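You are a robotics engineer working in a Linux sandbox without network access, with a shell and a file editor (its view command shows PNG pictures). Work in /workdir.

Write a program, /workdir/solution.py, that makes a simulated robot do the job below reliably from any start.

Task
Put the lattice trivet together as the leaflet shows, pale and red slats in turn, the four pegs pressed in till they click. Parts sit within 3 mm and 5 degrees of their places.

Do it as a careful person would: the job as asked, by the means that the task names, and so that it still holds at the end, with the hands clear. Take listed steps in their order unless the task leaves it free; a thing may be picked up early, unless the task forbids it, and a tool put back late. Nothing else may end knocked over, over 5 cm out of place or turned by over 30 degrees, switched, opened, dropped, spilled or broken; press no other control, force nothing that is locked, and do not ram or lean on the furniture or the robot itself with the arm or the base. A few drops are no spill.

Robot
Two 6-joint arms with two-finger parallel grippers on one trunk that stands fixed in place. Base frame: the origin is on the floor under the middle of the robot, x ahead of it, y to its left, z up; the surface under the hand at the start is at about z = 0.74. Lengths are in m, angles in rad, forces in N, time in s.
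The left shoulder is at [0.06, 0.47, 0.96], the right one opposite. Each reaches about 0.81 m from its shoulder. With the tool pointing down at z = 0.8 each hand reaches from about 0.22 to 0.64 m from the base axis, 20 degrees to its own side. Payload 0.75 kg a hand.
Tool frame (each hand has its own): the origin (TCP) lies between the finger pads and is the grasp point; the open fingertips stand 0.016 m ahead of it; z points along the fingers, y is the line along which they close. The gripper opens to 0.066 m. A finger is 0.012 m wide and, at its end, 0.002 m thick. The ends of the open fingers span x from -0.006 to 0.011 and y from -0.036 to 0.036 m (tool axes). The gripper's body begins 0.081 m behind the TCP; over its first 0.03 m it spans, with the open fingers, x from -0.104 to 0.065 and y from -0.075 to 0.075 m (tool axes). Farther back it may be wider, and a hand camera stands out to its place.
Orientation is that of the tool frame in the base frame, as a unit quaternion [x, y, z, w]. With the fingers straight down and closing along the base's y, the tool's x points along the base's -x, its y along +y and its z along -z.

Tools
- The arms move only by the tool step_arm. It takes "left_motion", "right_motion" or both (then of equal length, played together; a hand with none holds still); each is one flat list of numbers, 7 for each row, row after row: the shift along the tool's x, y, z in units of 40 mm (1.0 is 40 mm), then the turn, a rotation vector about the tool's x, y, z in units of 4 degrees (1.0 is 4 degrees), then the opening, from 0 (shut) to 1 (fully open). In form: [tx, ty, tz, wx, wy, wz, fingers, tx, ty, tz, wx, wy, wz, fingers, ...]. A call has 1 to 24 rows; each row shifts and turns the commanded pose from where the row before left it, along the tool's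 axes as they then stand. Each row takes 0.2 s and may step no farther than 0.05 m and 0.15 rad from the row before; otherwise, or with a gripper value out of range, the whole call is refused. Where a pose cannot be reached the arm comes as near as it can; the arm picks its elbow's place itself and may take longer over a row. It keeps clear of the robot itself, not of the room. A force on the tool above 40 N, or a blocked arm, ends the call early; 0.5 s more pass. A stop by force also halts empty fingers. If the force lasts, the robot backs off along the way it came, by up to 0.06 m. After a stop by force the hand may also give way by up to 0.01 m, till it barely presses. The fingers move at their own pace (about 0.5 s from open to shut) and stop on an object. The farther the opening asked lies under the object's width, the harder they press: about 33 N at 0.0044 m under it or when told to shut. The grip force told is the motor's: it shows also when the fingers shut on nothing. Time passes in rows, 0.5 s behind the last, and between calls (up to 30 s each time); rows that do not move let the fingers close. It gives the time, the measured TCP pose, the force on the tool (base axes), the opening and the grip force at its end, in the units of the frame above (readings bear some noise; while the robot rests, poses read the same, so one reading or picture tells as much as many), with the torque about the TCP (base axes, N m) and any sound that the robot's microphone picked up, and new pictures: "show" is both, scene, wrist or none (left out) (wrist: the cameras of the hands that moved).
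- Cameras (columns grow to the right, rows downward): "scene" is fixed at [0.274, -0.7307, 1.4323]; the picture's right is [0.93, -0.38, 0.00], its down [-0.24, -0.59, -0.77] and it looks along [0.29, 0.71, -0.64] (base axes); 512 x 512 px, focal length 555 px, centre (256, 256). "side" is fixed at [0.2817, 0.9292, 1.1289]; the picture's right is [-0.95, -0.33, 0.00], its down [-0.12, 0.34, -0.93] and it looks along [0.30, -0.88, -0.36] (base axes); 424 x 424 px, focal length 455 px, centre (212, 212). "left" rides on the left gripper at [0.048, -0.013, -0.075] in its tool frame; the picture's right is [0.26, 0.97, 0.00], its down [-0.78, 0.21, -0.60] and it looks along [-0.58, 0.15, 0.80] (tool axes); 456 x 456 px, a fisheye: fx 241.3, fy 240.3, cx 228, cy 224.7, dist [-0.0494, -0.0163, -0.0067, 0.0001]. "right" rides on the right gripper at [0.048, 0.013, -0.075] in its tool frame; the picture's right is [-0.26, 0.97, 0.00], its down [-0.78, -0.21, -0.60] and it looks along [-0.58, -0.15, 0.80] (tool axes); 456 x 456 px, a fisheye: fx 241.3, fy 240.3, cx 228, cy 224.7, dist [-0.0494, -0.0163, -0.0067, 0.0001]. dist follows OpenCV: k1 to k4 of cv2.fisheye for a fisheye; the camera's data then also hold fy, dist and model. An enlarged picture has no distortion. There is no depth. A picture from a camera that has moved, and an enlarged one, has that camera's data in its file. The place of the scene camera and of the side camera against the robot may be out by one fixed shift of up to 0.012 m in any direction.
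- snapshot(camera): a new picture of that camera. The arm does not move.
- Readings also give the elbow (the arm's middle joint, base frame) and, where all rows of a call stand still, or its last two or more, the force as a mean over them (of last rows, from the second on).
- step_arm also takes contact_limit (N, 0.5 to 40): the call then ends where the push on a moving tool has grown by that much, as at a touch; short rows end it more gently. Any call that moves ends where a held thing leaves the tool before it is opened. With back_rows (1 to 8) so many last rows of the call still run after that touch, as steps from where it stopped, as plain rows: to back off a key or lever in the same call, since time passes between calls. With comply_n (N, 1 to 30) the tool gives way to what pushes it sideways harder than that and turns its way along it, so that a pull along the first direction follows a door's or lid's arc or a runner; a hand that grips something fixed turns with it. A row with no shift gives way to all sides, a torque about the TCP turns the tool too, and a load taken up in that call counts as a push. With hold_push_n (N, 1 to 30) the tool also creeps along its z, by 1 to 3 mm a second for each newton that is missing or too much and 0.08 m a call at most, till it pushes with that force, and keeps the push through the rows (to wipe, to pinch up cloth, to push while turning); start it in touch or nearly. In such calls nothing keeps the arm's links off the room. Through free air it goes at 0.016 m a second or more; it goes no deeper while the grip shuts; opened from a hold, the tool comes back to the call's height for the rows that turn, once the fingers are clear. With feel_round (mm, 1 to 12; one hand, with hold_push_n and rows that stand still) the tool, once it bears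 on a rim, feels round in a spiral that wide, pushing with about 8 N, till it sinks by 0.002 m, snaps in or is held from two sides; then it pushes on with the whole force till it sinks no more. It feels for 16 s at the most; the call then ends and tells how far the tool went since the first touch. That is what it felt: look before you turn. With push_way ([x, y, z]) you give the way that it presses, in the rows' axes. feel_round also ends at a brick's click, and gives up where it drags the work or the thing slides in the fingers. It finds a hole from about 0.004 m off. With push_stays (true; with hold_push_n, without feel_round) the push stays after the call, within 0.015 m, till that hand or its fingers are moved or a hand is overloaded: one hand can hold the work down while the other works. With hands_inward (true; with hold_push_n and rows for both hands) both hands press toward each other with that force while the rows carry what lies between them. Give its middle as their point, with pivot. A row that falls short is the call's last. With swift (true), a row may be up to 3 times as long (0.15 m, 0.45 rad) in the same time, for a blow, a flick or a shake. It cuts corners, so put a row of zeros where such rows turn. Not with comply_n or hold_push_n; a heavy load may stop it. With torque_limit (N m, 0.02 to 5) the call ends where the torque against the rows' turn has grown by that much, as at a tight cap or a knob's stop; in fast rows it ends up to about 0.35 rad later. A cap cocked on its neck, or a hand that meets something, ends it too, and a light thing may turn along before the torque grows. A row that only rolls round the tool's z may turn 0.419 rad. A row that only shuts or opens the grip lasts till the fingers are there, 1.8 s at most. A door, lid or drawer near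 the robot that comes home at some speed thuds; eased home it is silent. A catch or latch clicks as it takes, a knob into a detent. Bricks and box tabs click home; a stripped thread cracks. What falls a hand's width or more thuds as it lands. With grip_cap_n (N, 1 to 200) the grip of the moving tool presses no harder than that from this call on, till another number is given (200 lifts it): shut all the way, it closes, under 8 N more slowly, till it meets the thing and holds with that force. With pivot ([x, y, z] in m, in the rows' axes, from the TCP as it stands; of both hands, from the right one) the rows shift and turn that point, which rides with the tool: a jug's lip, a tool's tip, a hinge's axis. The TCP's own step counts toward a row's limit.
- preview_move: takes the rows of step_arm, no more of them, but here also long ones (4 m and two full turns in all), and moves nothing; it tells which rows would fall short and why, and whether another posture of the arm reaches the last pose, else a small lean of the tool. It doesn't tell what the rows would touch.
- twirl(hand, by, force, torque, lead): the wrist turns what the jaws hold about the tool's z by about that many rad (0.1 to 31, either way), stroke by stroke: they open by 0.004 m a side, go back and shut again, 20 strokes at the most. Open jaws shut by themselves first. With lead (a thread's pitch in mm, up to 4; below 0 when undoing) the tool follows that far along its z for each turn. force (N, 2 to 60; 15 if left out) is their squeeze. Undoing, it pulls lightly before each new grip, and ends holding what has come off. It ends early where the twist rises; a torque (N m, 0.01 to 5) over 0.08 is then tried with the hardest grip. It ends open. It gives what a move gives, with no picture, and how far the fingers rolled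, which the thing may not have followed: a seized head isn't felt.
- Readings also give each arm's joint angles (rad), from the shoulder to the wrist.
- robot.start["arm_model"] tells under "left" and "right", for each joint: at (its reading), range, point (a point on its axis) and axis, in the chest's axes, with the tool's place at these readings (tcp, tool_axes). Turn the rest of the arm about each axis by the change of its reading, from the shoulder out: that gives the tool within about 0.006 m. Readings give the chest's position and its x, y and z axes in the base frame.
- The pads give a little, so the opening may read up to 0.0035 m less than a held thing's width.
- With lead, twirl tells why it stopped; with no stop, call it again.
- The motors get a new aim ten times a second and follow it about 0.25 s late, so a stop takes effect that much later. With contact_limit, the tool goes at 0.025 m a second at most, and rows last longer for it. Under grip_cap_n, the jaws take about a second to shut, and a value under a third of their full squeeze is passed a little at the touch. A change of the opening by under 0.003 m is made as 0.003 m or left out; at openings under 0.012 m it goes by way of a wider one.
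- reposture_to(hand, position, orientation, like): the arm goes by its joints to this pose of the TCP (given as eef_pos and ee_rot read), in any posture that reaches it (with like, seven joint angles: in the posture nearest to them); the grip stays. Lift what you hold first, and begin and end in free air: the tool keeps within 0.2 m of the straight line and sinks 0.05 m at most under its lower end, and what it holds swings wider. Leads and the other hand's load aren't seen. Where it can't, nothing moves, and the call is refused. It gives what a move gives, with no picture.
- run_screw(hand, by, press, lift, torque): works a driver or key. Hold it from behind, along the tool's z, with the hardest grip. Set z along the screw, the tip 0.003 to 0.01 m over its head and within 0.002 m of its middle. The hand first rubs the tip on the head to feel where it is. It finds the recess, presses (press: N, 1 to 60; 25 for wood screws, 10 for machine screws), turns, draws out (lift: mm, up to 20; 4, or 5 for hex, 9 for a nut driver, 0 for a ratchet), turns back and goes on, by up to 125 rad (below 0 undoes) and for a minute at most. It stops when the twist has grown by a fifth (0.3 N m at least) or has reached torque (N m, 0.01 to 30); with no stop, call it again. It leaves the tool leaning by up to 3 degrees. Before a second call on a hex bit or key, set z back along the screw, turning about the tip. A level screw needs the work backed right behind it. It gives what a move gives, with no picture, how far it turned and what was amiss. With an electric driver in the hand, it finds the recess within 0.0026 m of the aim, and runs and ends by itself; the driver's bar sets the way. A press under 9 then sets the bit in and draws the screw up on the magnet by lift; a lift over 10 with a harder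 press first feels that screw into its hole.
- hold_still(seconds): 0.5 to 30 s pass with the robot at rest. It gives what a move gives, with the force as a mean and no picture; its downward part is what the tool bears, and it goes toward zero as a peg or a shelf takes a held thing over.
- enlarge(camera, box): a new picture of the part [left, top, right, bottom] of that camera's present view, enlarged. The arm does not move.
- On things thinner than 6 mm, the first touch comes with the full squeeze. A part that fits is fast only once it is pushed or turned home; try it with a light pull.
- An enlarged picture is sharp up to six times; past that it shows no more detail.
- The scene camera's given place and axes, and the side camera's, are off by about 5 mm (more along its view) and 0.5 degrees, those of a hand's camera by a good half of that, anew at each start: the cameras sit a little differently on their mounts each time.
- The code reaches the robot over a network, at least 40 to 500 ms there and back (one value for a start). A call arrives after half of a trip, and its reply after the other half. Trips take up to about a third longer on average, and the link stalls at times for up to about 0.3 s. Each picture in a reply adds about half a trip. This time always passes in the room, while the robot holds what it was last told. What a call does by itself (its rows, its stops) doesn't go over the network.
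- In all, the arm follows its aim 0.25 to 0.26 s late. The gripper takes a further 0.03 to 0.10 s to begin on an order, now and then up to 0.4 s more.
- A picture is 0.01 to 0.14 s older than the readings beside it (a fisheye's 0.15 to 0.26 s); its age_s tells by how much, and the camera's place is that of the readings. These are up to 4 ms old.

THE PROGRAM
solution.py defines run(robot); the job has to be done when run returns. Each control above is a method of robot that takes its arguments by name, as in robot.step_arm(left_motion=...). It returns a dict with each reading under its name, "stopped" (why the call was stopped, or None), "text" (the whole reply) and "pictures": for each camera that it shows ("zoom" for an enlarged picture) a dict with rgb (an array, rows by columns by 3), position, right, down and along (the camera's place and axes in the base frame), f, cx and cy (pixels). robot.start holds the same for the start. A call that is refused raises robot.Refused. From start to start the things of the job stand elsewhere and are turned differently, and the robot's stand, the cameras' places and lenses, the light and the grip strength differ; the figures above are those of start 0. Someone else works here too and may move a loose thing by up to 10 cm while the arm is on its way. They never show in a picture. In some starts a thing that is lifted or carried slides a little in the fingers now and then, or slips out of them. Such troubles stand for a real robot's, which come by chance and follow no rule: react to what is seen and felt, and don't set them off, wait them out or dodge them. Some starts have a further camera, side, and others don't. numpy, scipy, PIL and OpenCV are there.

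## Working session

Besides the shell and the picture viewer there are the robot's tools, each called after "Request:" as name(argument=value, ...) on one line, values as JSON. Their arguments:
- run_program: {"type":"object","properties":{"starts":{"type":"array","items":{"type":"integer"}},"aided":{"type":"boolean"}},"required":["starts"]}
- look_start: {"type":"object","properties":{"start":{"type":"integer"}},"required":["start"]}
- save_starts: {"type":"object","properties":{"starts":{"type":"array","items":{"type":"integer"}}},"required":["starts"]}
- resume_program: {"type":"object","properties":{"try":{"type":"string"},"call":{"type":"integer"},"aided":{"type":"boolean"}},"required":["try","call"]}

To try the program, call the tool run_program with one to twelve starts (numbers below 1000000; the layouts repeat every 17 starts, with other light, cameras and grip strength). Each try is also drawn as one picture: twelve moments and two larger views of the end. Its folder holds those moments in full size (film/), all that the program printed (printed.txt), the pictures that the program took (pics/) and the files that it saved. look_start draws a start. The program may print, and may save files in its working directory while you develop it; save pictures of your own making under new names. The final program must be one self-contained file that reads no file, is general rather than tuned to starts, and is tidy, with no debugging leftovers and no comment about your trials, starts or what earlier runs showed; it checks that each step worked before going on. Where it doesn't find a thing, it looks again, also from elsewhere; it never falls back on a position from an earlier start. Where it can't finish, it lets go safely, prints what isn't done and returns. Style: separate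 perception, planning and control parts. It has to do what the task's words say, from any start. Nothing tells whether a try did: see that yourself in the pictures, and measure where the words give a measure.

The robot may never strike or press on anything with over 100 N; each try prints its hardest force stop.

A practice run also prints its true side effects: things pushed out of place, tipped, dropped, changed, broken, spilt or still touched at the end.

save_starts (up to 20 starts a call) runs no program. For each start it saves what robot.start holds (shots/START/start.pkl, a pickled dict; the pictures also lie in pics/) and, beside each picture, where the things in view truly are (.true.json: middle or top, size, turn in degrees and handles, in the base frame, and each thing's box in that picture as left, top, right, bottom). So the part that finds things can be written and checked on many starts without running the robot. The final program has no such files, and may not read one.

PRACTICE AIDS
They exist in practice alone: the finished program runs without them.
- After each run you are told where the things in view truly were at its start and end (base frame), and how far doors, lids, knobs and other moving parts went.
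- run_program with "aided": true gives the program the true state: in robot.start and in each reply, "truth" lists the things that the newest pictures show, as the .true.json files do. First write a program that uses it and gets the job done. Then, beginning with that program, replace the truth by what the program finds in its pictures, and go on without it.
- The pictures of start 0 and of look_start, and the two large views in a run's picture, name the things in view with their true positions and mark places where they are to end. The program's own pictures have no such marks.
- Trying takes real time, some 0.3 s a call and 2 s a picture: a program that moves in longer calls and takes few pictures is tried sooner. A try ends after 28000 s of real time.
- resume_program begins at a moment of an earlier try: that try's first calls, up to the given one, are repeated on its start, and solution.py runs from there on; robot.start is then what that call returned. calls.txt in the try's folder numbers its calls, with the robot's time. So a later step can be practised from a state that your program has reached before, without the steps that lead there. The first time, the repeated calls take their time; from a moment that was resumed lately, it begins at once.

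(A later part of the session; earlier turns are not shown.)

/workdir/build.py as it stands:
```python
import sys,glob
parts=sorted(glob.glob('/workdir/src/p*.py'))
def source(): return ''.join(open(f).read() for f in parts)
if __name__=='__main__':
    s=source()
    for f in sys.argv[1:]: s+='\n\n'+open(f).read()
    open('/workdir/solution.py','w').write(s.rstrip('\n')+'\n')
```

```bash
cd /workdir; sed -n 80,200p dev/lib.py; ls -la --time-style=full-iso runs/039_start4 | sort -k7 | sed -n '2,4p;$p'; for s in 1 2 3 4 5 6 8 9 10 11 13 14; do echo "== $s"; grep -E "TROUBLE|found" runs/039_start$s/notes.txt | cut -c1-420; done
```

```text
def unpack(d):
    if d['data']['rgb'].ndim<3: d['data']['rgb']=cv2.imdecode(d['data']['rgb'],1)
    a=FakeArm(d); a.table_colour=d.get('colour'); return Picture(a,d['data'])
def checkpoint(*a): pass
def load_cp(path):
    R=FakeRobot(); R.start={}; link=Link(R)
    class Loader(pickle.Unpickler):
        def persistent_load(s,k): return SHAPES[k[1]] if k[0]=='shape' else link if k[0]=='link' else globals()[k[1]]
    job,_,_,link.reply=Loader(open('/workdir/runs/'+path,'rb')).load(); return job
def noted(run,n):
    d=pickle.load(open(glob.glob(f'/workdir/runs/{run}/n{n:03d}.pkl')[0],'rb'))
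    return unpack(d),[Thing(SHAPES.get(k) or assembly(tuple(d.get('fitted',()))),w) for k,w in d['things']]
def moves(run):
    out=[]
    with open(glob.glob(f'/workdir/runs/{run}/moves.pkl')[0],'rb') as f:
        try:
            while True: out.append(pickle.load(f))
        except EOFError: return out
-rw-r--r--  1 agent agent   25819 1970-01-01 00:00:00.000000000 +0000 calls.txt
-rw-r--r--  1 agent agent 1176969 1970-01-01 00:00:00.000000000 +0000 film.png
-rw-r--r--  1 agent agent  130700 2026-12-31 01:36:11.980509583 +0000 solution.py
drwxr-xr-x  4 agent agent   12288 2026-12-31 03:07:17.088615900 +0000 .
== 1
#76  found [('run', 538, 242, 759, 0, 0.64), ('run', 538, 198, 759, 0, 0.62), ('run', 538, 286, 759, 0, 0.58), ('red', 581, -297, 761, 0, 0.71), ('red', 536, -293, 762, 1, 0.69), ('end', 653, -326, 754, 2, 0.75), ('pal', 444, -284, 763, 0, 0.7), ('pal', 398, -280, 763, 2, 0.56), ('pal', 484, -353, 762, 0, 0.48), ('peg', 713, 373, 760, 77, 0.76), ('peg', 523, 393, 783, 1, 0.51), ('peg', 409, 389, 758, 78, 0.42), ('peg
#117  found [('run', 538, 242, 759, 0, 0.64), ('run', 538, 198, 759, 0, 0.62), ('run', 538, 286, 759, 0, 0.58), ('red', 581, -297, 761, 0, 0.71), ('red', 536, -293, 762, 1, 0.69), ('end', 653, -326, 754, 2, 0.75), ('pal', 444, -284, 763, 0, 0.7), ('pal', 398, -280, 763, 2, 0.56), ('pal', 484, -353, 762, 0, 0.48), ('peg', 713, 373, 760, 77, 0.76), ('peg', 523, 393, 783, 1, 0.51), ('peg', 409, 389, 758, 78, 0.42), ('pe
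#538  TROUBLE the end bar has left the right hand 
#823  found [('peg', 525, 393, 783, 1, 0.49)]
#893  TROUBLE the peg does not go into its place 
== 2
#78  found [('run', 483, 230, 760, 0, 0.72), ('run', 561, 295, 761, 0, 0.67), ('run', 539, 330, 759, 0, 0.6), ('red', 572, -197, 764, 0, 0.66), ('red', 531, -239, 764, 2, 0.53), ('end', 624, 381, 756, 1, 0.65), ('end', 694, -292, 756, 8, 0.49), ('pal', 440, -239, 764, 0, 0.67), ('pal', 376, -266, 765, 0, 0.67), ('pal', 486, -227, 764, 0, 0.49), ('peg', 524, 436, 782, 2, 0.62), ('peg', 770, 442, 749, 80, 0.56), ('peg'
#204  TROUBLE the runner does not go into its place 
#639  TROUBLE the peg has left the left hand 
#898  TROUBLE the peg does not go into its place 
#981  TROUBLE the fingers missed their hold 
== 3
#79  found [('run', 530, 240, 761, 0, 0.71), ('run', 531, 284, 760, 0, 0.65), ('run', 420, 197, 761, 2, 0.53), ('red', 694, -265, 761, 1, 0.77), ('red', 405, -160, 743, 91, 0.52), ('end', 548, 333, 755, 1, 0.67), ('end', 705, -332, 753, 0, 0.55), ('pal', 377, -304, 761, 8, 0.61), ('pal', 578, -397, 762, 1, 0.6), ('pal', 508, -299, 762, 2, 0.54), ('peg', 367, 380, 750, 100, 0.69), ('peg', 519, 391, 781, 2, 0.59), ('pe
#226  TROUBLE the runner does not go into its place 
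#374  TROUBLE the pale slat is not where it was 
#576  TROUBLE no way to hand the peg over 
#627  TROUBLE the peg does not go into its place 
#901  found [('peg', 726, 392, 750, 73, 0.52)]
#947  found [('peg', 724, 391, 742, 166, 0.38)]
#996  found [('peg', 720, 395, 749, 67, 0.69)]
#1003  TROUBLE no peg can be made out 
#1007  TROUBLE the peg is not where it was 
#1017  TROUBLE the peg is not where it was 
#1047  TROUBLE the fingers missed their hold 
#1057  TROUBLE the peg is not where it was 
== 4
#80  found [('run', 527, 246, 758, 0, 0.64), ('run', 527, 290, 758, 1, 0.58), ('run', 686, 286, 760, 0, 0.42), ('red', 547, -294, 764, 3, 0.66), ('red', 579, -268, 765, 1, 0.58), ('end', 542, 340, 754, 0, 0.7), ('end', 713, -324, 756, 7, 0.43), ('pal', 500, -225, 765, 2, 0.76), ('pal', 455, -294, 763, 1, 0.75), ('pal', 408, -295, 763, 2, 0.7), ('peg', 581, 469, 748, 78, 0.71), ('peg', 544, 450, 748, 77, 0.54), ('peg'
#377  TROUBLE the red slat lies the other way up 
#464  TROUBLE the end bar is not where it was 
#799  found [('peg', 364, 408, 750, 101, 0.37)]
#812  TROUBLE the peg is not where it was 
#907  TROUBLE the peg does not go into its place 
#1085  TROUBLE the peg does not go into its place 
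#1172  TROUBLE the peg does not go into its place 
== 5
#76  found [('run', 603, 236, 761, 0, 0.69), ('run', 537, 190, 761, 0, 0.66), ('run', 537, 146, 761, 1, 0.65), ('red', 549, -352, 763, 2, 0.75), ('red', 600, -329, 763, 1, 0.56), ('end', 552, 284, 756, 0, 0.61), ('pal', 411, -350, 761, 3, 0.73), ('pal', 457, -350, 763, 0, 0.7), ('peg', 374, 284, 750, 77, 0.56), ('peg', 714, -543, 749, 74, 0.46), ('peg', 692, 386, 751, 80, 0.41), ('peg', 542, 425, 750, 76, 0.37)]
#116  found [('run', 603, 236, 761, 0, 0.69), ('run', 537, 190, 761, 0, 0.66), ('run', 537, 146, 761, 1, 0.65), ('red', 549, -352, 763, 2, 0.75), ('red', 600, -329, 763, 1, 0.56), ('end', 552, 284, 756, 0, 0.61), ('pal', 411, -350, 761, 3, 0.73), ('pal', 457, -350, 763, 0, 0.7), ('peg', 374, 284, 750, 77, 0.56), ('peg', 714, -543, 749, 74, 0.46), ('peg', 692, 386, 751, 80, 0.41), ('peg', 542, 425, 750, 76, 0.37), ('p
#157  found [('run', 603, 236, 761, 0, 0.69), ('run', 537, 190, 761, 0, 0.66), ('run', 537, 146, 761, 1, 0.65), ('red', 549, -352, 763, 2, 0.75), ('red', 600, -329, 763, 1, 0.56), ('end', 552, 284, 756, 0, 0.61), ('pal', 411, -350, 761, 3, 0.73), ('pal', 457, -350, 763, 0, 0.7), ('peg', 374, 284, 750, 77, 0.56), ('peg', 714, -543, 749, 74, 0.46), ('peg', 692, 386, 751, 80, 0.41), ('peg', 542, 425, 750, 76, 0.37), ('p
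#256  TROUBLE the runner does not go into its place 
#646  found [('peg', 374, 284, 750, 77, 0.56), ('peg', 714, -543, 749, 74, 0.46), ('peg', 692, 386, 751, 80, 0.41), ('peg', 542, 425, 750, 76, 0.37)]
#646  TROUBLE no end bar can be made out 
#684  found [('peg', 374, 284, 750, 77, 0.56), ('peg', 714, -543, 749, 74, 0.46), ('peg', 692, 386, 751, 80, 0.41), ('peg', 542, 425, 750, 76, 0.37), ('end', 718, -349, 755, 6, 0.52)]
#727  TROUBLE the peg is not where it was 
#802  TROUBLE the fingers missed their hold 
#817  TROUBLE the fingers missed their hold 
#832  TROUBLE the fingers missed their hold 
== 6
#76  found [('run', 531, 244, 759, 0, 0.7), ('run', 531, 288, 759, 1, 0.63), ('red', 609, -262, 762, 0, 0.76), ('red', 549, -297, 762, 1, 0.76), ('end', 546, 338, 754, 0, 0.74), ('pal', 456, -297, 762, 0, 0.82), ('pal', 502, -297, 762, 0, 0.77), ('pal', 411, -297, 764, 0, 0.55), ('peg', 516, 395, 781, 2, 0.68), ('peg', 704, 414, 758, 79, 0.67), ('peg', 328, 243, 748, 79, 0.43), ('peg', 591, 368, 757, 79, 0.42)]
#114  found [('run', 531, 244, 759, 0, 0.7), ('run', 531, 288, 759, 1, 0.63), ('red', 609, -262, 762, 0, 0.76), ('red', 549, -297, 762, 1, 0.76), ('end', 546, 338, 754, 0, 0.74), ('pal', 456, -297, 762, 0, 0.82), ('pal', 502, -297, 762, 0, 0.77), ('pal', 411, -297, 764, 0, 0.55), ('peg', 516, 395, 781, 2, 0.68), ('peg', 704, 414, 758, 79, 0.67), ('peg', 328, 243, 748, 79, 0.43), ('peg', 591, 368, 757, 79, 0.42), ('ru
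#224  TROUBLE the runner is not where it was 
#740  TROUBLE no way to hand the peg over 
== 8
#78  found [('run', 527, 253, 760, 0, 0.71), ('run', 603, 303, 759, 0, 0.66), ('run', 526, 341, 759, 0, 0.55), ('red', 413, -147, 760, 1, 0.69), ('red', 595, -243, 763, 0, 0.46), ('end', 541, 392, 754, 0, 0.65), ('end', 685, -294, 755, 1, 0.55), ('pal', 457, -245, 762, 1, 0.75), ('pal', 411, -245, 762, 2, 0.62), ('pal', 503, -245, 763, 1, 0.52), ('peg', 406, 442, 758, 67, 0.56), ('peg', 659, 509, 748, 76, 0.49), ('pe
#571  TROUBLE the fingers missed their hold 
#781  TROUBLE the peg does not go into its place 
#946  TROUBLE the peg does not go into its place 
#1001  TROUBLE the peg does not go into its place 
== 9
#82  found [('run', 582, 248, 760, 0, 0.74), ('run', 582, 205, 761, 0, 0.7), ('run', 582, 292, 760, 0, 0.66), ('red', 596, -291, 763, 0, 0.76), ('red', 639, -311, 762, 1, 0.68), ('end', 597, 343, 756, 0, 0.66), ('pal', 497, -318, 761, 1, 0.8), ('pal', 549, -289, 763, 2, 0.7), ('pal', 521, -179, 762, 0, 0.62), ('peg', 566, 398, 783, 1, 0.56), ('peg', 772, 387, 748, 100, 0.47), ('peg', 628, 454, 747, 177, 0.42), ('peg'
#121  found [('run', 582, 248, 760, 0, 0.74), ('run', 582, 205, 761, 0, 0.7), ('run', 582, 292, 760, 0, 0.66), ('red', 596, -291, 763, 0, 0.76), ('red', 639, -311, 762, 1, 0.68), ('end', 597, 343, 756, 0, 0.66), ('pal', 497, -318, 761, 1, 0.8), ('pal', 549, -289, 763, 2, 0.7), ('pal', 521, -179, 762, 0, 0.62), ('peg', 566, 398, 783, 1, 0.56), ('peg', 772, 387, 748, 100, 0.47), ('peg', 628, 454, 747, 177, 0.42), ('peg
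#159  found [('run', 582, 248, 760, 0, 0.74), ('run', 582, 205, 761, 0, 0.7), ('run', 582, 292, 760, 0, 0.66), ('red', 596, -291, 763, 0, 0.76), ('red', 639, -311, 762, 1, 0.68), ('end', 597, 343, 756, 0, 0.66), ('pal', 497, -318, 761, 1, 0.8), ('pal', 549, -289, 763, 2, 0.7), ('pal', 521, -179, 762, 0, 0.62), ('peg', 566, 398, 783, 1, 0.56), ('peg', 772, 387, 748, 100, 0.47), ('peg', 628, 454, 747, 177, 0.42), ('peg
#585  found [('peg', 566, 398, 783, 1, 0.56), ('peg', 772, 387, 748, 100, 0.47), ('peg', 628, 454, 747, 177, 0.42), ('peg', 433, 438, 748, 80, 0.4)]
#585  TROUBLE no end bar can be made out 
#626  found [('peg', 566, 398, 783, 1, 0.56), ('peg', 772, 387, 748, 100, 0.47), ('peg', 628, 454, 747, 177, 0.42), ('peg', 433, 438, 748, 80, 0.4)]
#626  TROUBLE no end bar can be made out 
#664  found [('peg', 566, 398, 783, 1, 0.56), ('peg', 772, 387, 748, 100, 0.47), ('peg', 628, 454, 747, 177, 0.42), ('peg', 433, 438, 748, 80, 0.4)]
#664  TROUBLE no end bar can be made out 
== 10
#76  found [('run', 541, 242, 762, 1, 0.48), ('run', 507, 207, 763, 1, 0.48), ('run', 511, 294, 763, 0, 0.45), ('red', 594, -291, 762, 3, 0.64), ('red', 545, -310, 765, 2, 0.64), ('end', 706, -300, 755, 2, 0.69), ('end', 529, 343, 757, 2, 0.42), ('pal', 390, -243, 763, 0, 0.58), ('pal', 485, -324, 765, 2, 0.52), ('peg', 454, 461, 749, 77, 0.6), ('peg', 524, 370, 757, 88, 0.42), ('peg', 548, 487, 748, 76, 0.29), ('peg
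#116  found [('run', 541, 242, 762, 1, 0.48), ('run', 507, 207, 763, 1, 0.48), ('run', 511, 294, 763, 0, 0.45), ('red', 594, -291, 762, 3, 0.64), ('red', 545, -310, 765, 2, 0.64), ('end', 706, -300, 755, 2, 0.69), ('end', 529, 343, 757, 2, 0.42), ('pal', 390, -243, 763, 0, 0.58), ('pal', 485, -324, 765, 2, 0.52), ('peg', 454, 461, 749, 77, 0.6), ('peg', 524, 370, 757, 88, 0.42), ('peg', 548, 487, 748, 76, 0.29), ('pe
#224  TROUBLE the runner is not where it was 
#780  TROUBLE the peg can't be gripped where it lies 
#787  TROUBLE the peg can't be gripped where it lies 
#832  found [('peg', 456, 464, 747, 77, 0.79)]
#911  TROUBLE the peg does not go into its place 
#997  TROUBLE the left arm was stopped on its way: stopped in row 5 (left hand): the arm was blocked; the commanded pose is now the measured one 
#1019  TROUBLE the fingers missed their hold 
#1076  TROUBLE the frame has been moved 
== 11
#77  found [('run', 538, 238, 760, 0, 0.64), ('run', 538, 195, 759, 0, 0.62), ('run', 538, 151, 761, 0, 0.61), ('red', 546, -349, 761, 2, 0.69), ('red', 592, -352, 763, 0, 0.64), ('end', 675, -400, 756, 1, 0.78), ('end', 536, 293, 754, 2, 0.61), ('pal', 454, -345, 763, 0, 0.8), ('pal', 504, -316, 762, 1, 0.64), ('pal', 354, -325, 746, 91, 0.5), ('peg', 550, 106, 748, 100, 0.56), ('peg', 576, 438, 747, 75, 0.47), ('pe
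#300  TROUBLE the pale slat does not go into its place 
#724  TROUBLE no way to hand the peg over 
#916  TROUBLE the peg does not go into its place 
== 13
#83  found [('run', 535, 242, 760, 0, 0.62), ('run', 535, 286, 760, 0, 0.58), ('run', 568, 180, 761, 0, 0.58), ('red', 593, -313, 762, 0, 0.62), ('red', 547, -280, 762, 1, 0.58), ('end', 550, 336, 755, 4, 0.6), ('pal', 501, -312, 762, 1, 0.71), ('pal', 378, -281, 762, 6, 0.69), ('pal', 455, -312, 763, 0, 0.64), ('peg', 404, 383, 760, 70, 0.68), ('peg', 587, 441, 748, 79, 0.6), ('peg', 540, 423, 750, 84, 0.54), ('peg'
#122  found [('run', 535, 242, 760, 0, 0.62), ('run', 535, 286, 760, 0, 0.58), ('run', 568, 180, 761, 0, 0.58), ('red', 593, -313, 762, 0, 0.62), ('red', 547, -280, 762, 1, 0.58), ('end', 550, 336, 755, 4, 0.6), ('pal', 501, -312, 762, 1, 0.71), ('pal', 378, -281, 762, 6, 0.69), ('pal', 455, -312, 763, 0, 0.64), ('peg', 404, 383, 760, 70, 0.68), ('peg', 587, 441, 748, 79, 0.6), ('peg', 540, 423, 750, 84, 0.54), ('peg
#162  found [('run', 535, 242, 760, 0, 0.62), ('run', 535, 286, 760, 0, 0.58), ('run', 568, 180, 761, 0, 0.58), ('red', 593, -313, 762, 0, 0.62), ('red', 547, -280, 762, 1, 0.58), ('end', 550, 336, 755, 4, 0.6), ('pal', 501, -312, 762, 1, 0.71), ('pal', 378, -281, 762, 6, 0.69), ('pal', 455, -312, 763, 0, 0.64), ('peg', 404, 383, 760, 70, 0.68), ('peg', 587, 441, 748, 79, 0.6), ('peg', 540, 423, 750, 84, 0.54), ('peg
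#572  found [('peg', 404, 383, 760, 70, 0.68), ('peg', 587, 441, 748, 79, 0.6), ('peg', 540, 423, 750, 84, 0.54), ('peg', 677, 403, 760, 79, 0.44)]
#572  TROUBLE no end bar can be made out 
#610  found [('peg', 404, 383, 760, 70, 0.68), ('peg', 587, 441, 748, 79, 0.6), ('peg', 540, 423, 750, 84, 0.54), ('peg', 677, 403, 760, 79, 0.44)]
#610  TROUBLE no end bar can be made out 
#649  found [('peg', 404, 383, 760, 70, 0.68), ('peg', 587, 441, 748, 79, 0.6), ('peg', 540, 423, 750, 84, 0.54), ('peg', 677, 403, 760, 79, 0.44)]
#649  TROUBLE no end bar can be made out 
== 14
#80  found [('run', 530, 194, 759, 0, 0.65), ('run', 530, 150, 760, 0, 0.63), ('run', 530, 238, 759, 0, 0.63), ('red', 533, -330, 762, 1, 0.72), ('red', 610, -379, 762, 0, 0.66), ('end', 544, 288, 754, 0, 0.7), ('end', 702, -369, 755, 9, 0.6), ('pal', 441, -331, 763, 1, 0.8), ('pal', 490, -410, 762, 0, 0.77), ('pal', 395, -332, 762, 0, 0.65), ('peg', 514, 345, 781, 1, 0.79), ('peg', 649, 384, 749, 77, 0.53), ('peg', 
#131  TROUBLE the runner has left the left hand 
#231  TROUBLE the runner does not go into its place 
#305  TROUBLE the runner does not go into its place 
#574  TROUBLE the red slat has left the right hand 
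#617  TROUBLE the end bar is not where it was 
#916  TROUBLE the peg does not click in 
#919  TROUBLE the peg is not where it was 
#949  TROUBLE the fingers missed their hold 
#980  TROUBLE no way to hand the peg over 
```

```bash
cd /workdir; cat src/p2x_find.py
```

```text
# =============================================================================
# Perception: what else stands on the table
# =============================================================================

BOARD = block("board", 0.33, 0.24, BOARD_THICKNESS)
HOLDER = block("peg holder", 0.220, 0.026, 0.028, (-0.09, -0.03, 0.03, 0.09))
HOLDER_OFFSET = 0.098
LEAFLET = Shape("leaflet", "grey", [[[0, -0.22, 0], [0.12, 0.22, 0.30]]])
LEAFLET_LEAN = 27 * DEG


def disc(diameter):
    return cv2.getStructuringElement(cv2.MORPH_ELLIPSE, (int(diameter / MAP_CELL) | 1,) * 2)


def blobs(mask, narrowest):
    """The outlines, in cells, of those patches of a mask that are this wide."""
    mask = cv2.morphologyEx(np.uint8(mask), cv2.MORPH_OPEN, disc(narrowest))
    return cv2.findContours(mask, cv2.RETR_EXTERNAL, cv2.CHAIN_APPROX_NONE)[0]


def footprints(things, margin=0.0):
    """The cells of the map that things cover, or come this near to."""
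    mask = np.zeros(MAP_SHAPE, np.uint8)
    for thing in things:
        cells = (thing.points[:, 1::-1] - MAP_CORNER[::-1]) / MAP_CELL
        cv2.fillConvexPoly(mask, cv2.convexHull(np.round(cells).astype(np.int32)), 1)
    return cv2.dilate(mask, disc(2 * margin)) > 0


def best_views(pictures, points, count=3):
    """The pictures that show points most fully and from nearest by."""
    merits = [picture.shows(points).mean() ** 2 / norm(picture.pose[:3, 3] - points.mean(0)) ** 2 for picture in pictures]
    return [pictures[i] for i in np.argsort(merits)[::-1][:count] if merits[i] > 0.2 * max(merits)]


def find_table(colours, holds):
    """The cells of the map that belong to the table."""
    bare = (np.ptp(colours, axis=2) < 0.16) & (colours.mean(2) > -0.8) & (holds > 0)
    outline = cv2.convexHull(max(blobs(bare, 0.02), key=cv2.contourArea))
    return cv2.fillConvexPoly(np.zeros(MAP_SHAPE, np.uint8), outline, 1) > 0


def find_cloths(colours, holds):
    """Wide patches of strong colour, as low heaps."""
    vivid = np.uint8((colours[..., 0] - colours[..., 1:].min(2) > 0.28) & (holds > 0))
    cloths = []
    for outline in blobs(cv2.morphologyEx(vivid, cv2.MORPH_CLOSE, disc(0.03)), 0.036):
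        if cv2.contourArea(outline) * MAP_CELL ** 2 > 0.006:
            spots = MAP_CORNER + outline[:, 0, ::-1] * MAP_CELL
            strips = np.array_split(spots[np.argsort(spots[:, 0])], 6)
            boxes = [[[*strip.min(0) + [0, 0.01], 0], [*strip.max(0) - [0, 0.01], 0.03]] for strip in strips]
            cloths.append(Thing(Shape("cloth", "cloth", boxes), shift(TABLE * Z)))
    return cloths


def find_leaflet(colours, holds, boards):
    """The leaflet beyond the boards, from the white band along its foot."""
    middle = np.mean([board.position for board in boards], 0)
    beyond = (map_points(TABLE)[..., 0] > middle[0] + 0.13) & (np.abs(map_points(TABLE)[..., 1] - middle[1]) < 0.235)
    cue, yaws = np.clip(cue_of(colours, "grey"), 0, 0.25), np.arange(84, 97, 2) * DEG
    return [Thing(LEAFLET, flat_pose(x, y, TABLE, yaw - np.pi / 2) @ shift(-0.02 * X) @ spin(Y, LEAFLET_LEAN))
            for x, y, yaw in find_outline(cue, holds * beyond, [(0, 0.21, 0.015)], 0.02, yaws, 0.0, 1, 0.1)]


def find_boards(colours, holds):
    cue, yaws = np.clip(cue_of(colours, "wood"), -0.03, 0.12), np.arange(-12, 12.5) * DEG
    return [Thing(BOARD, flat_pose(x, y, TABLE, yaw))
            for x, y, yaw in find_outline(cue, holds, [(0, *BOARD.size[:2] / 2)], 0.008, yaws, 0.02, 2, 0.2)]


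def find_holder(pictures, boards):
    """The peg holder along the outer side of one of the boards, which is set true by it."""
    x, y, yaw = combinations(np.arange(-16, 17) * 0.002, np.arange(-4, 5) * 0.002, np.arange(-2, 3) * 0.015)
    fits = []
    for board in boards:
        place = shift([0, np.sign(board.position[1]) * HOLDER_OFFSET, BOARD_THICKNESS])
        guess = Thing(HOLDER, board.pose @ place)
        views, spread = best_views(pictures, guess.points), (1e-4, 1e-4, 0.02, 0.003, 0.003, 1e-5)
        fits += [(fit_edges(views, Thing(HOLDER, start), 2, spread, by_material=False), board, place)
                 for start in likely_poses(views[0], guess, guess.pose @ flat_pose(x, y, 0, yaw), 3)]
    holder, board, place = max(fits, key=lambda fit: fit[0].match)
    board.pose = holder.pose @ inverse(place)
    return holder


def find_fixtures(pictures):
    """The table's cells, and what stands on it apart from the trivet's parts."""
    colours, holds = from_above(pictures, TABLE + 0.008)
    boards = find_boards(colours, holds)
    if len(boards) < 2:
        raise Trouble("the boards with the parts are not in sight")
    beside = holds * (ground(map_points(TABLE), boards) == TABLE)
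    others = [find_holder(pictures, boards)] + find_leaflet(colours, holds, boards) + find_cloths(colours, beside)
    return find_table(colours, holds), boards + others


# =============================================================================
# Perception: the loose parts
# =============================================================================

# The least and the greatest redness, yellowness and brightness of each part against the table.
TINTS = {RUNNER: [(-0.2, -0.4, -3), (0.27, 0.3, -0.25)], END_BAR: [(-0.3, -0.5, -1), (0.25, 0.0, 0.7)],
         PALE_SLAT: [(-0.4, -0.18, -0.2), (0.04, 0.16, 2)], RED_SLAT: [(0.28, -0.4, -3), (2, 0.4, 0.2)],
         PEG: [(-0.2, 0.2, -3), (0.4, 2, 2)]}


def colours_at(picture, points):
    return sample(picture.log, picture.pixels(points))[picture.shows(points)]


def table_colour(pictures, frame):
    """The log colour that a camera gives the lit table around the frame."""
    ring = apply(frame.pose, box_points([[-0.17, -0.11, -0.025], [0.17, 0.11, -0.025]], 0.01))
    ring = ring[box_distance(apply(inverse(frame.pose), ring), FRAME.bounds) > 0.015]
    colours = np.vstack([colours_at(picture, ring) for picture in pictures])
    return np.median(colours[colours[:, 1] >= np.median(colours[:, 1])], 0)


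def has_its_colour(pictures, part):
    core = apply(part.pose, np.outer(np.linspace(-0.4, 0.4, 9) * part.shape.size[0], X))
    colours = np.vstack([colours_at(picture, core) - picture.arm.table_colour for picture in pictures])
    red, green, blue = np.median(colours, 0) if len(colours) else np.zeros(3)
    tint = np.array([red - green, green - blue, (red + green + blue) / 3])
    return box_distance(tint, np.array(TINTS[part.shape])) < 0


def laid_down(shape, where, face, supports):
    """How a bar comes to rest at a level place when it is rolled by so many quarter turns."""
    along = np.linspace(-0.49, 0.49, 24) * shape.size[0]
    height, width = shape.size[2 - face % 2], shape.size[1 + face % 2]
    heights = ground(apply(where, along[:, None, None] * X + np.outer([-0.2, 0.2], width * Y)), supports).max(1)
    near, far = combinations(np.arange(12), np.arange(12, 24))
    slopes = (heights[far] - heights[near]) / (along[far] - along[near])
    middles = heights[near] - slopes * along[near]
    best = np.argmax(middles - 1e-5 * np.abs(slopes))
    return (flat_pose(*where[:2, 3], middles[best], yaw_of(where)) @ spin(Y, -np.arctan(slopes[best]))
            @ shift(height / 2 * Z) @ spin(X, face * np.pi / 2))


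def peg_laid_down(spot, heading, supports):
    """How a peg lies with its head at a spot and its shaft pointing back from a heading."""
    where = flat_pose(*spot[:2], 0, heading)
    head, tip = ground(apply(where, np.outer([-0.003, -0.029], X)), supports)
    tilt = PEG_LYING + np.clip((tip - head) / 0.027, -0.6, 0.6)
    return shift((head + 0.009 * np.sin(tilt) + PEG.HEAD / 2 * np.abs(np.cos(tilt))) * Z) @ where @ spin(Y, tilt)


def fit_loose(pictures, guess, around):
    """Fits a part whose rest is only roughly known."""
    tilt, yaw = (0.1, 0.2) if guess.shape is PEG else (0.03, 0.06)
    part = fit_edges(pictures, guess, 5, (tilt, tilt, yaw, 0.006, 0.006, 0.003), around)
    part.score *= has_its_colour(pictures, part) and plainness(pictures, part, around)
    return part


def find_pegs(pictures, cue, holds, supports, around, count):
    cue, guesses = np.clip(cue, 0, 0.8), []
    lying, upright = [(0, 0.006, 0.009), (-0.018, 0.012, 0.004)], [(0, 0.008, 0.008)]
    for x, y, yaw in find_outline(cue, holds, lying, 0.006, np.arange(24) * 15 * DEG, 0.12, count + 3, 0.012):
        guesses.append(peg_laid_down((x, y), yaw, supports))
    for x, y, _ in find_outline(cue, holds, upright, 0.006, [0], 0.12, count + 3, 0.012):
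        height = ground(np.array([[x, y, 0]]), supports)[0]
        guesses += [flat_pose(x, y, height + PEG.HEAD / 2, 0) @ spin(Y, np.pi * (height < TABLE + 0.03))]
    return [fit_loose(best_views(pictures, guess.points), guess, around) for guess in (Thing(PEG, where) for where in guesses)]


def find_bars(shape, pictures, cue, holds, supports, around, count):
    half_sizes = (shape.size[0] / 2, 0.013 if shape is END_BAR else 0.008)
    yaws = np.linspace(0, np.pi, int(300 * half_sizes[0]), endpoint=False)
    along, across, twist = combinations(np.arange(-8, 9) * 0.002, np.arange(-5, 6) * 0.002, np.arange(-3, 4) * 0.003)
    slips = flat_pose(along, across, 0, twist / half_sizes[0])
    found = []
    for x, y, yaw in find_outline(np.clip(cue, -0.15, 0.4), holds, [(0, *half_sizes)], 0.012, yaws, 0.03, count + 3, 0.016):
        fits = []
        for face in range(2 if shape is END_BAR else 4):
            level = flat_pose(x, y, 0, yaw)
            guess = Thing(shape, laid_down(shape, level, face, supports))
            views = best_views(pictures, guess.points)
            fits += [fit_loose(views, Thing(shape, start), around) for start in
                     likely_poses(views[0], guess, level @ slips @ inverse(level) @ guess.pose, 2, around)]
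        found += sorted(fits, key=merit)[-1:]
    return found


def merit(part):
    return part.score * part.match


def overlaps(part, other):
    """Whether two finds take up much the same room."""
    inside = box_distance(apply(inverse(other.pose), part.points), other.shape.bounds) < 0.003
    return inside.mean() > 0.3


def find_parts(pictures, scene, shapes, region=True):
    """The parts of these shapes that are missing from the scene, as far as they show in a region of the map."""
    around, points = scene.things(), map_points(TABLE)
    clutter = [thing for thing in around if thing.shape is LEAFLET or thing.shape.material == "cloth"]
    supports = [thing for thing in around if thing not in clutter + scene.loose]
    boards = np.float32(ground(points, [thing for thing in supports if thing.shape is BOARD]))
    heights = np.maximum(ground(points, supports), cv2.blur(cv2.dilate(boards, disc(0.06)), (25, 25)))
    colours, holds = from_above(pictures, heights + 0.010)
    holds *= ~footprints(clutter, 0.012) & scene.table & region
    found = []
    for shape in shapes:
        count = scene.missing(shape)
        cue, free = cue_of(colours, shape.material), holds * ~footprints(scene.loose + found, 0.003)
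        finder = find_pegs if shape is PEG else functools.partial(find_bars, shape)
        parts = finder(pictures, cue, free, supports, around + found, count) if count else []
        for part in sorted(parts, key=merit, reverse=True):
            apart = not any(overlaps(part, other) for other in found + scene.parts())
            if count and apart and merit(part) > (0.27 if shape is PEG else 0.42):
                found.append(part)
                count -= 1
    return found
```

```bash
cd /workdir; cat src/p2_picture.py
```

```text
# =============================================================================
# Perception: pictures
# =============================================================================

def camera_pose(data):
    axes = np.array([data["right"], data["down"], data["along"]]).T
    return pose(Rotation.from_matrix(axes).as_matrix(), data["position"])


class Lens:
    """Maps between points in a camera's frame and its pixels."""

    def __init__(self, data):
        self.size = data["rgb"].shape[0]
        self.focal = np.array([data["f"], data.get("fy", data["f"])])
        self.centre = np.array([data["cx"], data["cy"]])
        self.distortion = np.r_[1, data["dist"]] if data.get("model") == "fisheye" else None

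    def project(self, points):
        if self.distortion is None:
            scale = 1 / np.maximum(points[..., 2], 1e-4)
        else:
            radius = norm(points[..., :2]) + 1e-12
            angle = np.minimum(np.arctan2(radius, points[..., 2]), 1.3)
            scale = angle * np.polyval(self.distortion[::-1], angle ** 2) / radius
        return points[..., :2] * scale[..., None] * self.focal + self.centre

    def open_pixels(self, mount, gap, margin):
        """The pixels that show more than the fingers and the rim of the lens."""
        mask = np.zeros((self.size, self.size), np.uint8)
        if self.distortion is None:
            mask[:] = 1
        else:
            cv2.circle(mask, tuple(int(c) for c in self.centre), int(0.97 * self.focal[0]), 1, -1)
            mask[int(self.centre[1] + 0.7 * self.focal[1]):] = 0
        heights = np.sort(np.r_[FINGER[:, 0], -0.005, -0.06])
        corners = apply(inverse(mount), finger_corners(gap, heights).reshape(-1, 3)).reshape(2, -1, 4, 3)
        for finger in corners:
            for a, b in zip(finger, finger[1:]):
                ends = np.vstack([a, b])
                pixels = self.project((ends[:, None] + ends[None]).reshape(-1, 3) / 2)
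                cv2.fillConvexPoly(mask, cv2.convexHull(np.clip(pixels, -5000, 5000).astype(np.int32)), 0)
        mask[[0, -1]] = mask[:, [0, -1]] = 0
        return cv2.distanceTransform(mask, cv2.DIST_L2, 3) > margin


def sample(image, pixels, interpolation=cv2.INTER_LINEAR):
    """An image's values at pixel positions; zero outside of it."""
    count, width = pixels.size // 2, 256
    places = np.resize(np.float32(pixels - 0.5), (count // width + 1, width, 2))
    return cv2.remap(image, places, None, interpolation).reshape(-1, *image.shape[2:])[:count].reshape(
        pixels.shape[:-1] + image.shape[2:])


# How much a pixel looks like each material, as weights of its log red, green and blue.
CUES = {
    "grey": (-1.0, 0.0, 1.0),
    "dark": (0.8, -1.9, 0.75),
    "red": (1.0, -1.6, 0.5),
    "pale": (-1.7, 1.0, 0.95),
    "brass": (0.3, 0.7, -1.3),
    "wood": (-0.3, 1.3, -1.0),
}


class Picture:
    """A hand camera's picture. Its pose follows the arm's latest calibration."""

    def __init__(self, arm, data, calibrated=True):
        self.arm, self.joints, self.lens = arm, arm.joints, Lens(data)
        self.data, self.rgb, self.offset = data, data["rgb"], pose()
        self.light = cv2.GaussianBlur((self.rgb.astype(np.float32) / 255) ** 2.2, (0, 0), 0.7)
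        self.log = np.log(cv2.GaussianBlur(self.rgb.astype(np.float32), (0, 0), 0.7) + 12)
        margin = self.lens.focal[0] * (0.017 if calibrated else 0.06)
        self.usable = self.lens.open_pixels(arm.mount, arm.gap, margin).astype(np.uint8)
        self.cues = {material: cue_of(self.log, material) for material in CUES}

    @property
    def pose(self):
        return self.offset @ self.arm.kinematics.tool(self.joints) @ self.arm.mount

    def align(self, seen, where):
        """Corrects the picture's pose so that a thing seen in it lies at a given pose."""
        self.offset = where @ inverse(seen.pose) @ self.offset

    def edginess(self):
        """How strong an edge runs near each pixel, for eight directions of its normal."""
        down, right = np.gradient(self.log, axis=(0, 1))
        maps = []
        for angle in np.arange(8) * np.pi / 8:
            slope = norm(right * np.float32(np.cos(angle)) + down * np.float32(np.sin(angle))) * self.usable
            slope = cv2.dilate(slope / (slope + 0.08), np.ones((3, 3)))
            maps.append(cv2.GaussianBlur(slope, (0, 0), 1) - 0.5 * cv2.GaussianBlur(slope, (0, 0), 6))
        return np.array(maps)

    def pixels(self, points):
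        return self.lens.project(apply(inverse(self.pose), points))

    def shows(self, points, around=()):
        """Which points lie in the picture, and not behind these things."""
        seen, eye = sample(self.usable, self.pixels(points), cv2.INTER_NEAREST) > 0, self.pose[None, :3, 3]
        for thing in around:
            back, grown = inverse(thing.pose), thing.shape.boxes + np.array([[-4e-4], [4e-4]])
            seen &= first_hit(apply(back, eye)[0], apply(back, points), grown) > 1
        return seen


# =============================================================================
# Perception: fitting a shape's edges
# =============================================================================

class EdgeSamples:
    """The edges of a shape that a picture should show, and where it does show them."""

    def __init__(self, picture, shape, where, around):
        self.picture, self.shape, self.material = picture, shape, shape.material
        self.to_camera = inverse(picture.pose) @ where
        self.eye = eye = inverse(self.to_camera)[:3, 3]
        edges = shape.edges_from(eye)
        facing = [((eye - edges[:, :3]) * edges[:, i:i + 3]).sum(1) >= 0 for i in (6, 9)]
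        edges = edges[np.where(edges[:, 12] > 0, facing[0] | facing[1], facing[0] & facing[1])]
        edges = edges[first_hit(eye, edges[:, :3], shape.boxes + np.array([[3e-4], [-3e-4]])) > 1]
        self.whole_length = edges[:, 13].sum()
        seen = picture.shows(apply(where, edges[:, :3]), around)
        self.points, tangents, self.lengths = edges[seen, :3], edges[seen, 3:6], edges[seen, 13]
        self.spans = self.project(self.points[:, None] + np.outer(self.lengths, (-0.9, 0.9))[..., None] * tangents[:, None])
        across = np.cross(tangents, unit(eye - self.points))
        self.lengths = self.lengths * norm(across)
        self.across = across = unit(across)
        self.pixels = self.project(self.points)
        along = unit(self.project(self.points + 1e-4 * tangents) - self.pixels)
        moved = (self.project(self.points + 1e-4 * across) - self.pixels) / 1e-4
        normals = moved - along * (moved * along).sum(1)[:, None]
        self.normals, self.scales = unit(normals), norm(normals)
        self.jacobian = np.c_[np.cross(self.points, across), across] * self.scales[:, None]
        sides = [shape.covers(eye, self.points + way * 8e-4 * across) for way in (1, -1)]
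        self.polarity = sides[0].astype(int) - sides[1]

    def project(self, points):
        return self.picture.lens.project(apply(self.to_camera, points))

    def slope(self, lines):
        light = sample(self.picture.light, lines)
        return 0.4 * norm(np.gradient(light, axis=1) / (light.mean(1, keepdims=True) + 0.01))

    def search(self, width, by_material):
        """Offset and strength of the picture's edge near each sample."""
        step = max(0.5, width / 5)
        offsets = np.arange(-int(3 * width / step) - 3, int(3 * width / step) + 4) * step
        lines = self.pixels[:, None] + offsets[None, :, None] * self.normals[:, None]
        if by_material:
            slope = np.gradient(sample(self.picture.cues[self.material], lines), axis=1)
            slope = np.maximum(slope * self.polarity[:, None], 0)
        else:
            slope = self.slope(lines)
        slope = slope / step * sample(self.picture.usable, lines, cv2.INTER_NEAREST)
        weights = (slope * np.exp(-0.25 * (offsets / width) ** 2)) ** 4
        return (weights @ offsets) / (weights.sum(1) + 1e-30), weights.max(1) ** 0.25

    def contrast(self):
        """How much more the shape's side of each sample looks like its material."""
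        steps = np.array([-2.2, 2.2])[None, :, None] * self.normals[:, None]
        cue = sample(self.picture.cues[self.material], self.pixels[:, None] + steps)
        return (cue[:, 1] - cue[:, 0]) * self.polarity

    def purity(self):
        """How free the shape's side of each sample is of edges that aren't the shape's own."""
        inside = self.points[:, None] + np.outer(self.polarity, np.linspace(0, 0.009, 28))[..., None] * self.across[:, None]
        covered = self.shape.covers(self.eye, inside.reshape(-1, 3)).reshape(inside.shape[:2])
        slope, weights = self.foreign_slope(inside)
        return 1 / (1 + ((slope * covered * (weights > 0)).max(1) / 0.06) ** 4 * (self.shape is not PEG))

    def foreign_slope(self, lines):
        """The picture's slope along lines on the shape, and its pixels per point away from the shape's own edges."""
        foreign, pixels = self.picture.usable.copy(), self.project(lines)
        cv2.polylines(foreign, np.round(self.spans - 0.5).astype(np.int32), False, 0, 5)
        steps = np.maximum(norm(np.gradient(pixels, axis=1)), 0.3)
        return self.slope(pixels) / steps, steps * sample(foreign, pixels, cv2.INTER_NEAREST)

    def directions(self):
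        """Which of eight directions each sample's normal has, and weights that favour the rare ones."""
        directions = np.round(np.arctan2(*self.normals.T[::-1]) * 8 / np.pi).astype(int) % 8
        return directions, np.bincount(directions)[directions] ** -0.5


def likely_poses(picture, guess, poses, count, around=()):
    """Those of many poses near a guess whose edges agree best with a picture, and differ."""
    edges = EdgeSamples(picture, guess.shape, guess.pose, around)
    some = np.s_[::1 + len(edges.points) // 200]
    pixels = picture.lens.project(apply(inverse(picture.pose) @ poses, edges.points[some]))
    columns, rows = np.moveaxis(np.clip(pixels, 0, picture.lens.size - 1).astype(int), -1, 0)
    directions, weights = [values[some] for values in edges.directions()]
    scores, chosen = picture.edginess[directions, rows, columns] @ weights, []
    while len(chosen) < count and len(weights):
        best = np.argmax(scores)
        chosen.append(poses[best])
        scores[norm(pixels - pixels[best]).max(1) < 5] = -np.inf
    return chosen


def widths_from(pixels):
    """Ever narrower search widths for a first guess that may be this far off."""
    return list(np.geomspace(max(pixels, 2), 1.7, int(4 * np.log(max(pixels, 2) / 1.7)) + 2)) + [1.4, 1.2, 1.2]


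def fit_edges(pictures, guess, pixels, spread, around=(), axes=np.eye(3), by_material=True):
    """Fits a thing to pictures; spread is the guess's doubt in turn and shift along axes."""
    shape, where = guess.shape, guess.pose
    into_axes = np.kron(np.eye(2), axes.T @ where[:3, :3]) / np.asarray(spread)[:, None]
    prior = into_axes.T @ into_axes
    for width in widths_from(pixels):
        information, pull = prior.copy(), prior @ twist_of(inverse(where) @ guess.pose)
        found = []
        for picture in pictures:
            edges = EdgeSamples(picture, shape, where, around)
            if len(edges.points) > 5:
                offsets, strengths = edges.search(width, by_material and width > 1.5)
                found.append((edges, offsets, np.minimum(strengths / 0.05, 1)))
        if not found:
            return Thing(shape, guess.pose, 0)
        jacobian = np.vstack([edges.jacobian for edges, _, _ in found])
        offsets, strengths = [np.concatenate([item[i] for item in found]) for i in (1, 2)]
        step = np.zeros(6)
        for robustness in (1.5, 0.6, 0.35):
            misses = offsets - jacobian @ step
            weighted = jacobian.T * strengths / (1 + (misses / (robustness * width)) ** 2) / (0.8 * width) ** 2
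            step = np.linalg.solve(information + weighted @ jacobian, pull + weighted @ offsets)
        where = where @ nudge(step)
    matches = strengths * np.exp(-(misses / 0.8) ** 2)
    lengths = np.concatenate([edges.lengths for edges, _, _ in found])
    outline = np.concatenate([edges.polarity != 0 for edges, _, _ in found]) * lengths
    contrast = np.concatenate([np.clip(edges.contrast() / 0.12, 0, 1) for edges, _, _ in found])
    thing = Thing(shape, where, outline @ (np.sqrt(matches) * contrast) / (outline.sum() + 1e-9))
    thing.evidence = lengths @ (matches - 0.35)
    weights = np.concatenate([edges.directions()[1] for edges, _, _ in found])
    thing.match = weights @ (matches * np.concatenate([edges.purity() for edges, _, _ in found])) / weights.sum()
    thing.seen = max(edges.lengths.sum() / edges.whole_length for edges, _, _ in found)
    thing.information = weighted @ jacobian
    return thing


# =============================================================================
# Perception: finding things on the table
# =============================================================================

FAIR_MATCH, SURE_MATCH = 0.42, 0.5
MAP_CORNER, MAP_CELL, MAP_SHAPE = np.array([0.10, -0.70]), 0.002, (400, 700)


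def map_points(heights):
    rows, columns = np.indices(MAP_SHAPE) * MAP_CELL
    return np.dstack([rows + MAP_CORNER[0], columns + MAP_CORNER[1], np.broadcast_to(heights, MAP_SHAPE)])


def from_above(pictures, heights):
    """The pictures' log colours at these heights over the map, less their median, and where they hold."""
    points, total, count = map_points(heights), 0, 0
    for picture in pictures:
        pixels, steepness = picture.pixels(points), unit(picture.pose[:3, 3] - points)[..., 2]
        weights = sample(picture.usable, pixels, cv2.INTER_NEAREST) * np.maximum(steepness - 0.45, 0) ** 2
        colours = sample(picture.log, pixels)
        if weights.any():
            colours -= np.median(colours[weights > 0][::9], 0)
        total, count = total + colours * weights[..., None], count + weights
    return np.float32(total / (count[..., None] + 1e-9)), np.float32(count > 0.005)


def cue_of(colours, material):
    return colours @ np.float32(CUES[material])


def stencil(rectangles, border, yaw, reach):
    """Kernels for an outline of rectangles (middle x, half length, half width): its rim, and its border on each side."""
    rows, columns = (np.indices((2 * reach + 1,) * 2) - reach) * MAP_CELL
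    local = np.dstack([rows, columns]) @ turn(yaw * Z)[:2, :2]
    inside = np.array([np.subtract(halves, np.abs(local - (x, 0))) for x, *halves in rectangles])
    core, whole, grown = [np.clip((inside + more * border) / MAP_CELL + 0.5, 0, 1).prod(-1).max(0) for more in (-2, 0, 1)]
    kernels = [whole - core, (grown - whole) * (local[..., 1] > 0), (grown - whole) * (local[..., 1] < 0)]
    return [np.float32(kernel / kernel.sum()) for kernel in kernels]


def peaks(scores, least, count, apart):
    """The cells of the best scores that lie apart from each other."""
    best = (scores > least) & (scores == cv2.dilate(scores, np.ones((2 * int(apart / MAP_CELL) + 1,) * 2)))
    return sorted(map(tuple, np.argwhere(best)), key=lambda cell: -scores[cell])[:count]


def find_outline(cue, holds, rectangles, border, yaws, least, count, apart):
    """Places (x, y, yaw) where an outline made of rectangles stands out from its border on the map."""
    reach = int(max(np.hypot(abs(x) + a + border, b + border) for x, a, b in rectangles) / MAP_CELL) + 1
    rows, columns = np.nonzero(holds)
    if not len(rows):
        return []
    window = np.s_[rows.min():rows.max() + 1, columns.min():columns.max() + 1]
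    layers = np.dstack([cue * holds, holds])[window]
    scores = []
    for yaw in yaws:
        totals = np.array([cv2.filter2D(layers, -1, kernel, borderType=cv2.BORDER_CONSTANT)
                           for kernel in stencil(rectangles, border, yaw, reach)])
        (rim, left, right), shares = totals[..., 0] / np.maximum(totals[..., 1], 0.05), totals[..., 1]
        beside = (left * shares[1] + right * shares[2]) / np.maximum(shares[1] + shares[2], 0.05)
        uneven = 0.4 * np.abs(left - right) * np.minimum(shares[1], shares[2])
        scores.append((rim - beside - uneven) * np.clip(1.4 * np.minimum(shares[0], shares[1:].mean(0)) - 0.3, 0, 1))
    corner = MAP_CORNER + np.array([rows.min(), columns.min()]) * MAP_CELL
    return [(*(corner + np.array(cell) * MAP_CELL), yaws[np.argmax([score[cell] for score in scores])])
            for cell in peaks(np.max(scores, 0), least, count, apart)]


def find_frame(picture, heading, steps):
    """The frame with the parts of these steps, anywhere in one picture and the way round nearer to heading; or None."""
    yaws, reds = heading + np.arange(-15, 15) * 6 * DEG, [STEPS[step][1] for step in steps if STEPS[step][0] is RED_SLAT]
    colours, holds = from_above([picture], TABLE + 0.012)
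    places = find_outline(cue_of(colours, "grey"), holds, [(0, *FRAME.INNER)], 0.016, yaws, 0.03, 3, 0.04)
    if reds:
        colours, holds = from_above([picture], TABLE + 0.032)
        stripes = [(place[0, 3], *RED_SLAT.size[1::-1] / 2) for place in reds]
        places = find_outline(cue_of(colours, "red"), holds, stripes, 0.012, yaws, 0.03, 3, 0.02) + places
    found = []
    for x, y, yaw in places:
        frame = Thing(FRAME, flat_pose(x, y, TABLE + FRAME_HEIGHT, yaw))
        for pixels in (14, 4):
            if steps:
                frame = track_trivet(picture, frame.pose, steps)
            else:
                frame = fit_edges([picture], frame, pixels, (0.06,) * 3 + (0.02,) * 3)
        if frame.seen > 0.3 and (frame.match > SURE_MATCH if steps else frame.score > 0.6):
            found.append(frame)
            if frame.match > 0.6:
                break
    return max(found, key=lambda frame: frame.evidence, default=None)


def plainness(pictures, part, around):
    """How free a bar's faces are of edges that cross them, as notches do where the part's pose has none."""
    shape, crossed, total = part.shape, 0, 1e-9
    (half, side, top), shares = shape.bounds[1], np.linspace(-0.6, 0.6, 4)
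    ring = [(0, way * side, share * top) for way in (-1, 1) for share in shares]
    ring += [(0, share * side, way * top) for way in (-1, 1) for share in shares]
    lines = np.array(ring)[:, None] + np.outer(np.arange(2 * MM - half, half - 2 * MM, MM), X)
    points = lines.reshape(-1, 3)
    for picture in pictures * (shape is not PEG):
        edges = EdgeSamples(picture, shape, part.pose, around)
        seen = np.abs(first_hit(edges.eye, points, shape.boxes) - 1) < 1e-3
        seen[seen] = picture.shows(apply(part.pose, points[seen]), around)
        slope, weights = edges.foreign_slope(lines)
        weights = weights * seen.reshape(weights.shape)
        crossed, total = crossed + (weights * slope ** 4 / (slope ** 4 + 0.07 ** 4)).sum(), total + weights.sum()
    return np.exp(-3 * max(crossed / total - 0.02, 0))


def fit_resting(picture, guess, around):
    """Fits a thing that is taken to rest as the guess does."""
    tilt = 0.04 if guess.shape is PEG else 0.01
    part = fit_edges([picture], guess, 20, (tilt, tilt, 0.15, 0.015, 0.015, 0.0015), around)
    part.score *= plainness([picture], part, around)
    return part


def fit_seated(pictures, shape, place, around):
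    """Fits a part that should lie in a place, but may stand proud of it at either end."""
    pitch = 0.009 / shape.size[0] * (shape is not PEG)
    starts = [place @ shift(rise * Z) @ spin(Y, way * pitch) for rise, way in ((0, 0), (0.0045, 1), (0.0045, -1), (0.009, 0))]
    fits = [fit_edges(pictures, Thing(shape, start), 4, (0.02,) * 3 + (0.003,) * 3, around, by_material=False)
            for start in starts]
    return max(fits, key=lambda fit: fit.match + 0.05 * (fit is fits[0]))


HELD_SPREAD = (0.015, 0.1, 0.015, 0.004, 0.0005, 0.003)


def fit_held(picture, guess):
    """Fits a thing that lies flat between the pads of the picture's hand, and may have slid."""
    tool, grid = picture.arm.tool, np.arange(-5, 6) * 0.0016
    x, z, pitch = combinations(grid, grid[1:-1], np.arange(-14, 15) * (0.06 if guess.shape is PEG else 0.016))
    pad = tool @ shift(FINGERTIP - 0.006 * Z)
    poses = pad @ flat_pose(x, 0, z, 0) @ spin(Y, pitch) @ inverse(pad) @ guess.pose
    fits = [fit_edges([picture], Thing(guess.shape, where), 2.5, HELD_SPREAD, (), tool[:3, :3], False)
            for where in [guess.pose] + likely_poses(picture, guess, poses, 4)]
    return max(fits, key=lambda fit: fit.match + 0.05 * (fit is fits[0]))


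def fit_held_closely(close_up, guesses):
    """Refines guesses of a held thing in an enlarged picture."""
    axes = close_up.arm.tool[:3, :3]
    fits = [fit_edges([close_up], guess, pixels, HELD_SPREAD, (), axes, False) for guess in guesses for pixels in (4, 9)]
    return max(fits, key=lambda fit: fit.match)


def find_hole(picture, guess, around):
    """Where an end bar's hole shows in the plane of the bar's top: a rim of steep shading in a plain face."""
    offsets = np.stack(combinations(*[np.arange(-100, 101) * 0.2 * MM] * 2, [0]), 1)
    points, distances = guess + offsets.reshape(201, 201, 3), norm(offsets).reshape(201, 201)
    shown = np.float32(picture.shows(guess + offsets, around).reshape(201, 201))
    slope = np.hypot(*np.gradient(cv2.GaussianBlur(sample(picture.log, picture.pixels(points)).mean(2), (0, 0), 1)))
    steep = slope ** 2 / (slope ** 2 + max(0.018, 2 * np.median(slope)) ** 2)
    rings = [np.float32(np.abs(distances[60:-60, 60:-60] - HOLE_RIM - more * MM) < 0.75 * MM) for more in (-0.45, 1.05)]
    rim, face = [cv2.filter2D(steep * shown, -1, ring) / np.maximum(cv2.filter2D(shown, -1, ring), 0.6 * ring.sum())
                 for ring in rings]
    scores = (rim - face) * (distances < 0.012)
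    note('hole', scores.max(), offsets[np.argmax(scores)] * 1000)
    return guess + offsets[np.argmax(scores)] if scores.max() > 0.22 else None


def find_peg_over_hole(close_ups, peg, hole, hand):
    """The pose of a held peg against a hole, from enlarged pictures that show both; or None."""
    views, weight, pull = {}, 0.02 * np.eye(3), np.zeros(3)
    for picture in close_ups:
        sight = hole - picture.pose[:3, 3]
        pixels = picture.lens.focal[0] / norm(sight) * MM
        fits = [fit_edges([picture], peg, doubt * pixels, (0.03,) * 3 + (0.002,) * 3, [hand], by_material=doubt > 2)
                for doubt in (1.5, 4)]
        seen = max(fits, key=lambda fit: fit.match)
        found = find_hole(picture, hole, [seen, hand])
        note('over', picture.arm.side, [round(float(f.match), 2) for f in fits], seen.seen, (tip_of(seen.pose) - tip_of(peg.pose)) * 1000, picture=picture, things=[seen])
        if found is not None and seen.match > 0.4:
            across = np.eye(3) - np.outer(unit(sight), unit(sight))
            weight, pull = weight + across, pull + across @ (tip_of(seen.pose) - tip_of(peg.pose) + hole - found)
            views[picture] = tip_of(seen.pose)
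    if not views:
        return None
    guess = Thing(PEG, shift(np.linalg.solve(weight, pull)) @ peg.pose)
    for picture, tip in views.items():
        picture.offset = shift(tip_of(guess.pose) - tip)
    return fit_edges(views, guess, 4, (0.03,) * 3 + (0.001,) * 3, [hand], by_material=False).pose


def track_trivet(picture, where, steps, around=()):
    """Fits the frame, with the parts of these steps in it, near where it was."""
    guess, grid = Thing(assembly(tuple(sorted(steps))), where), np.arange(-6, 7) * 0.002
    x, y, yaw = combinations(grid, grid, np.arange(-4, 5) * 0.014)
    spread = (0.004, 0.004, 0.02, 0.003, 0.003, 0.0015)
    fits = [fit_edges([picture], Thing(guess.shape, start), 3, spread, around, by_material=False)
            for start in likely_poses(picture, guess, where @ flat_pose(x, y, 0, yaw), 2, around)]
    return max(fits, key=lambda fit: fit.match, default=guess)
```

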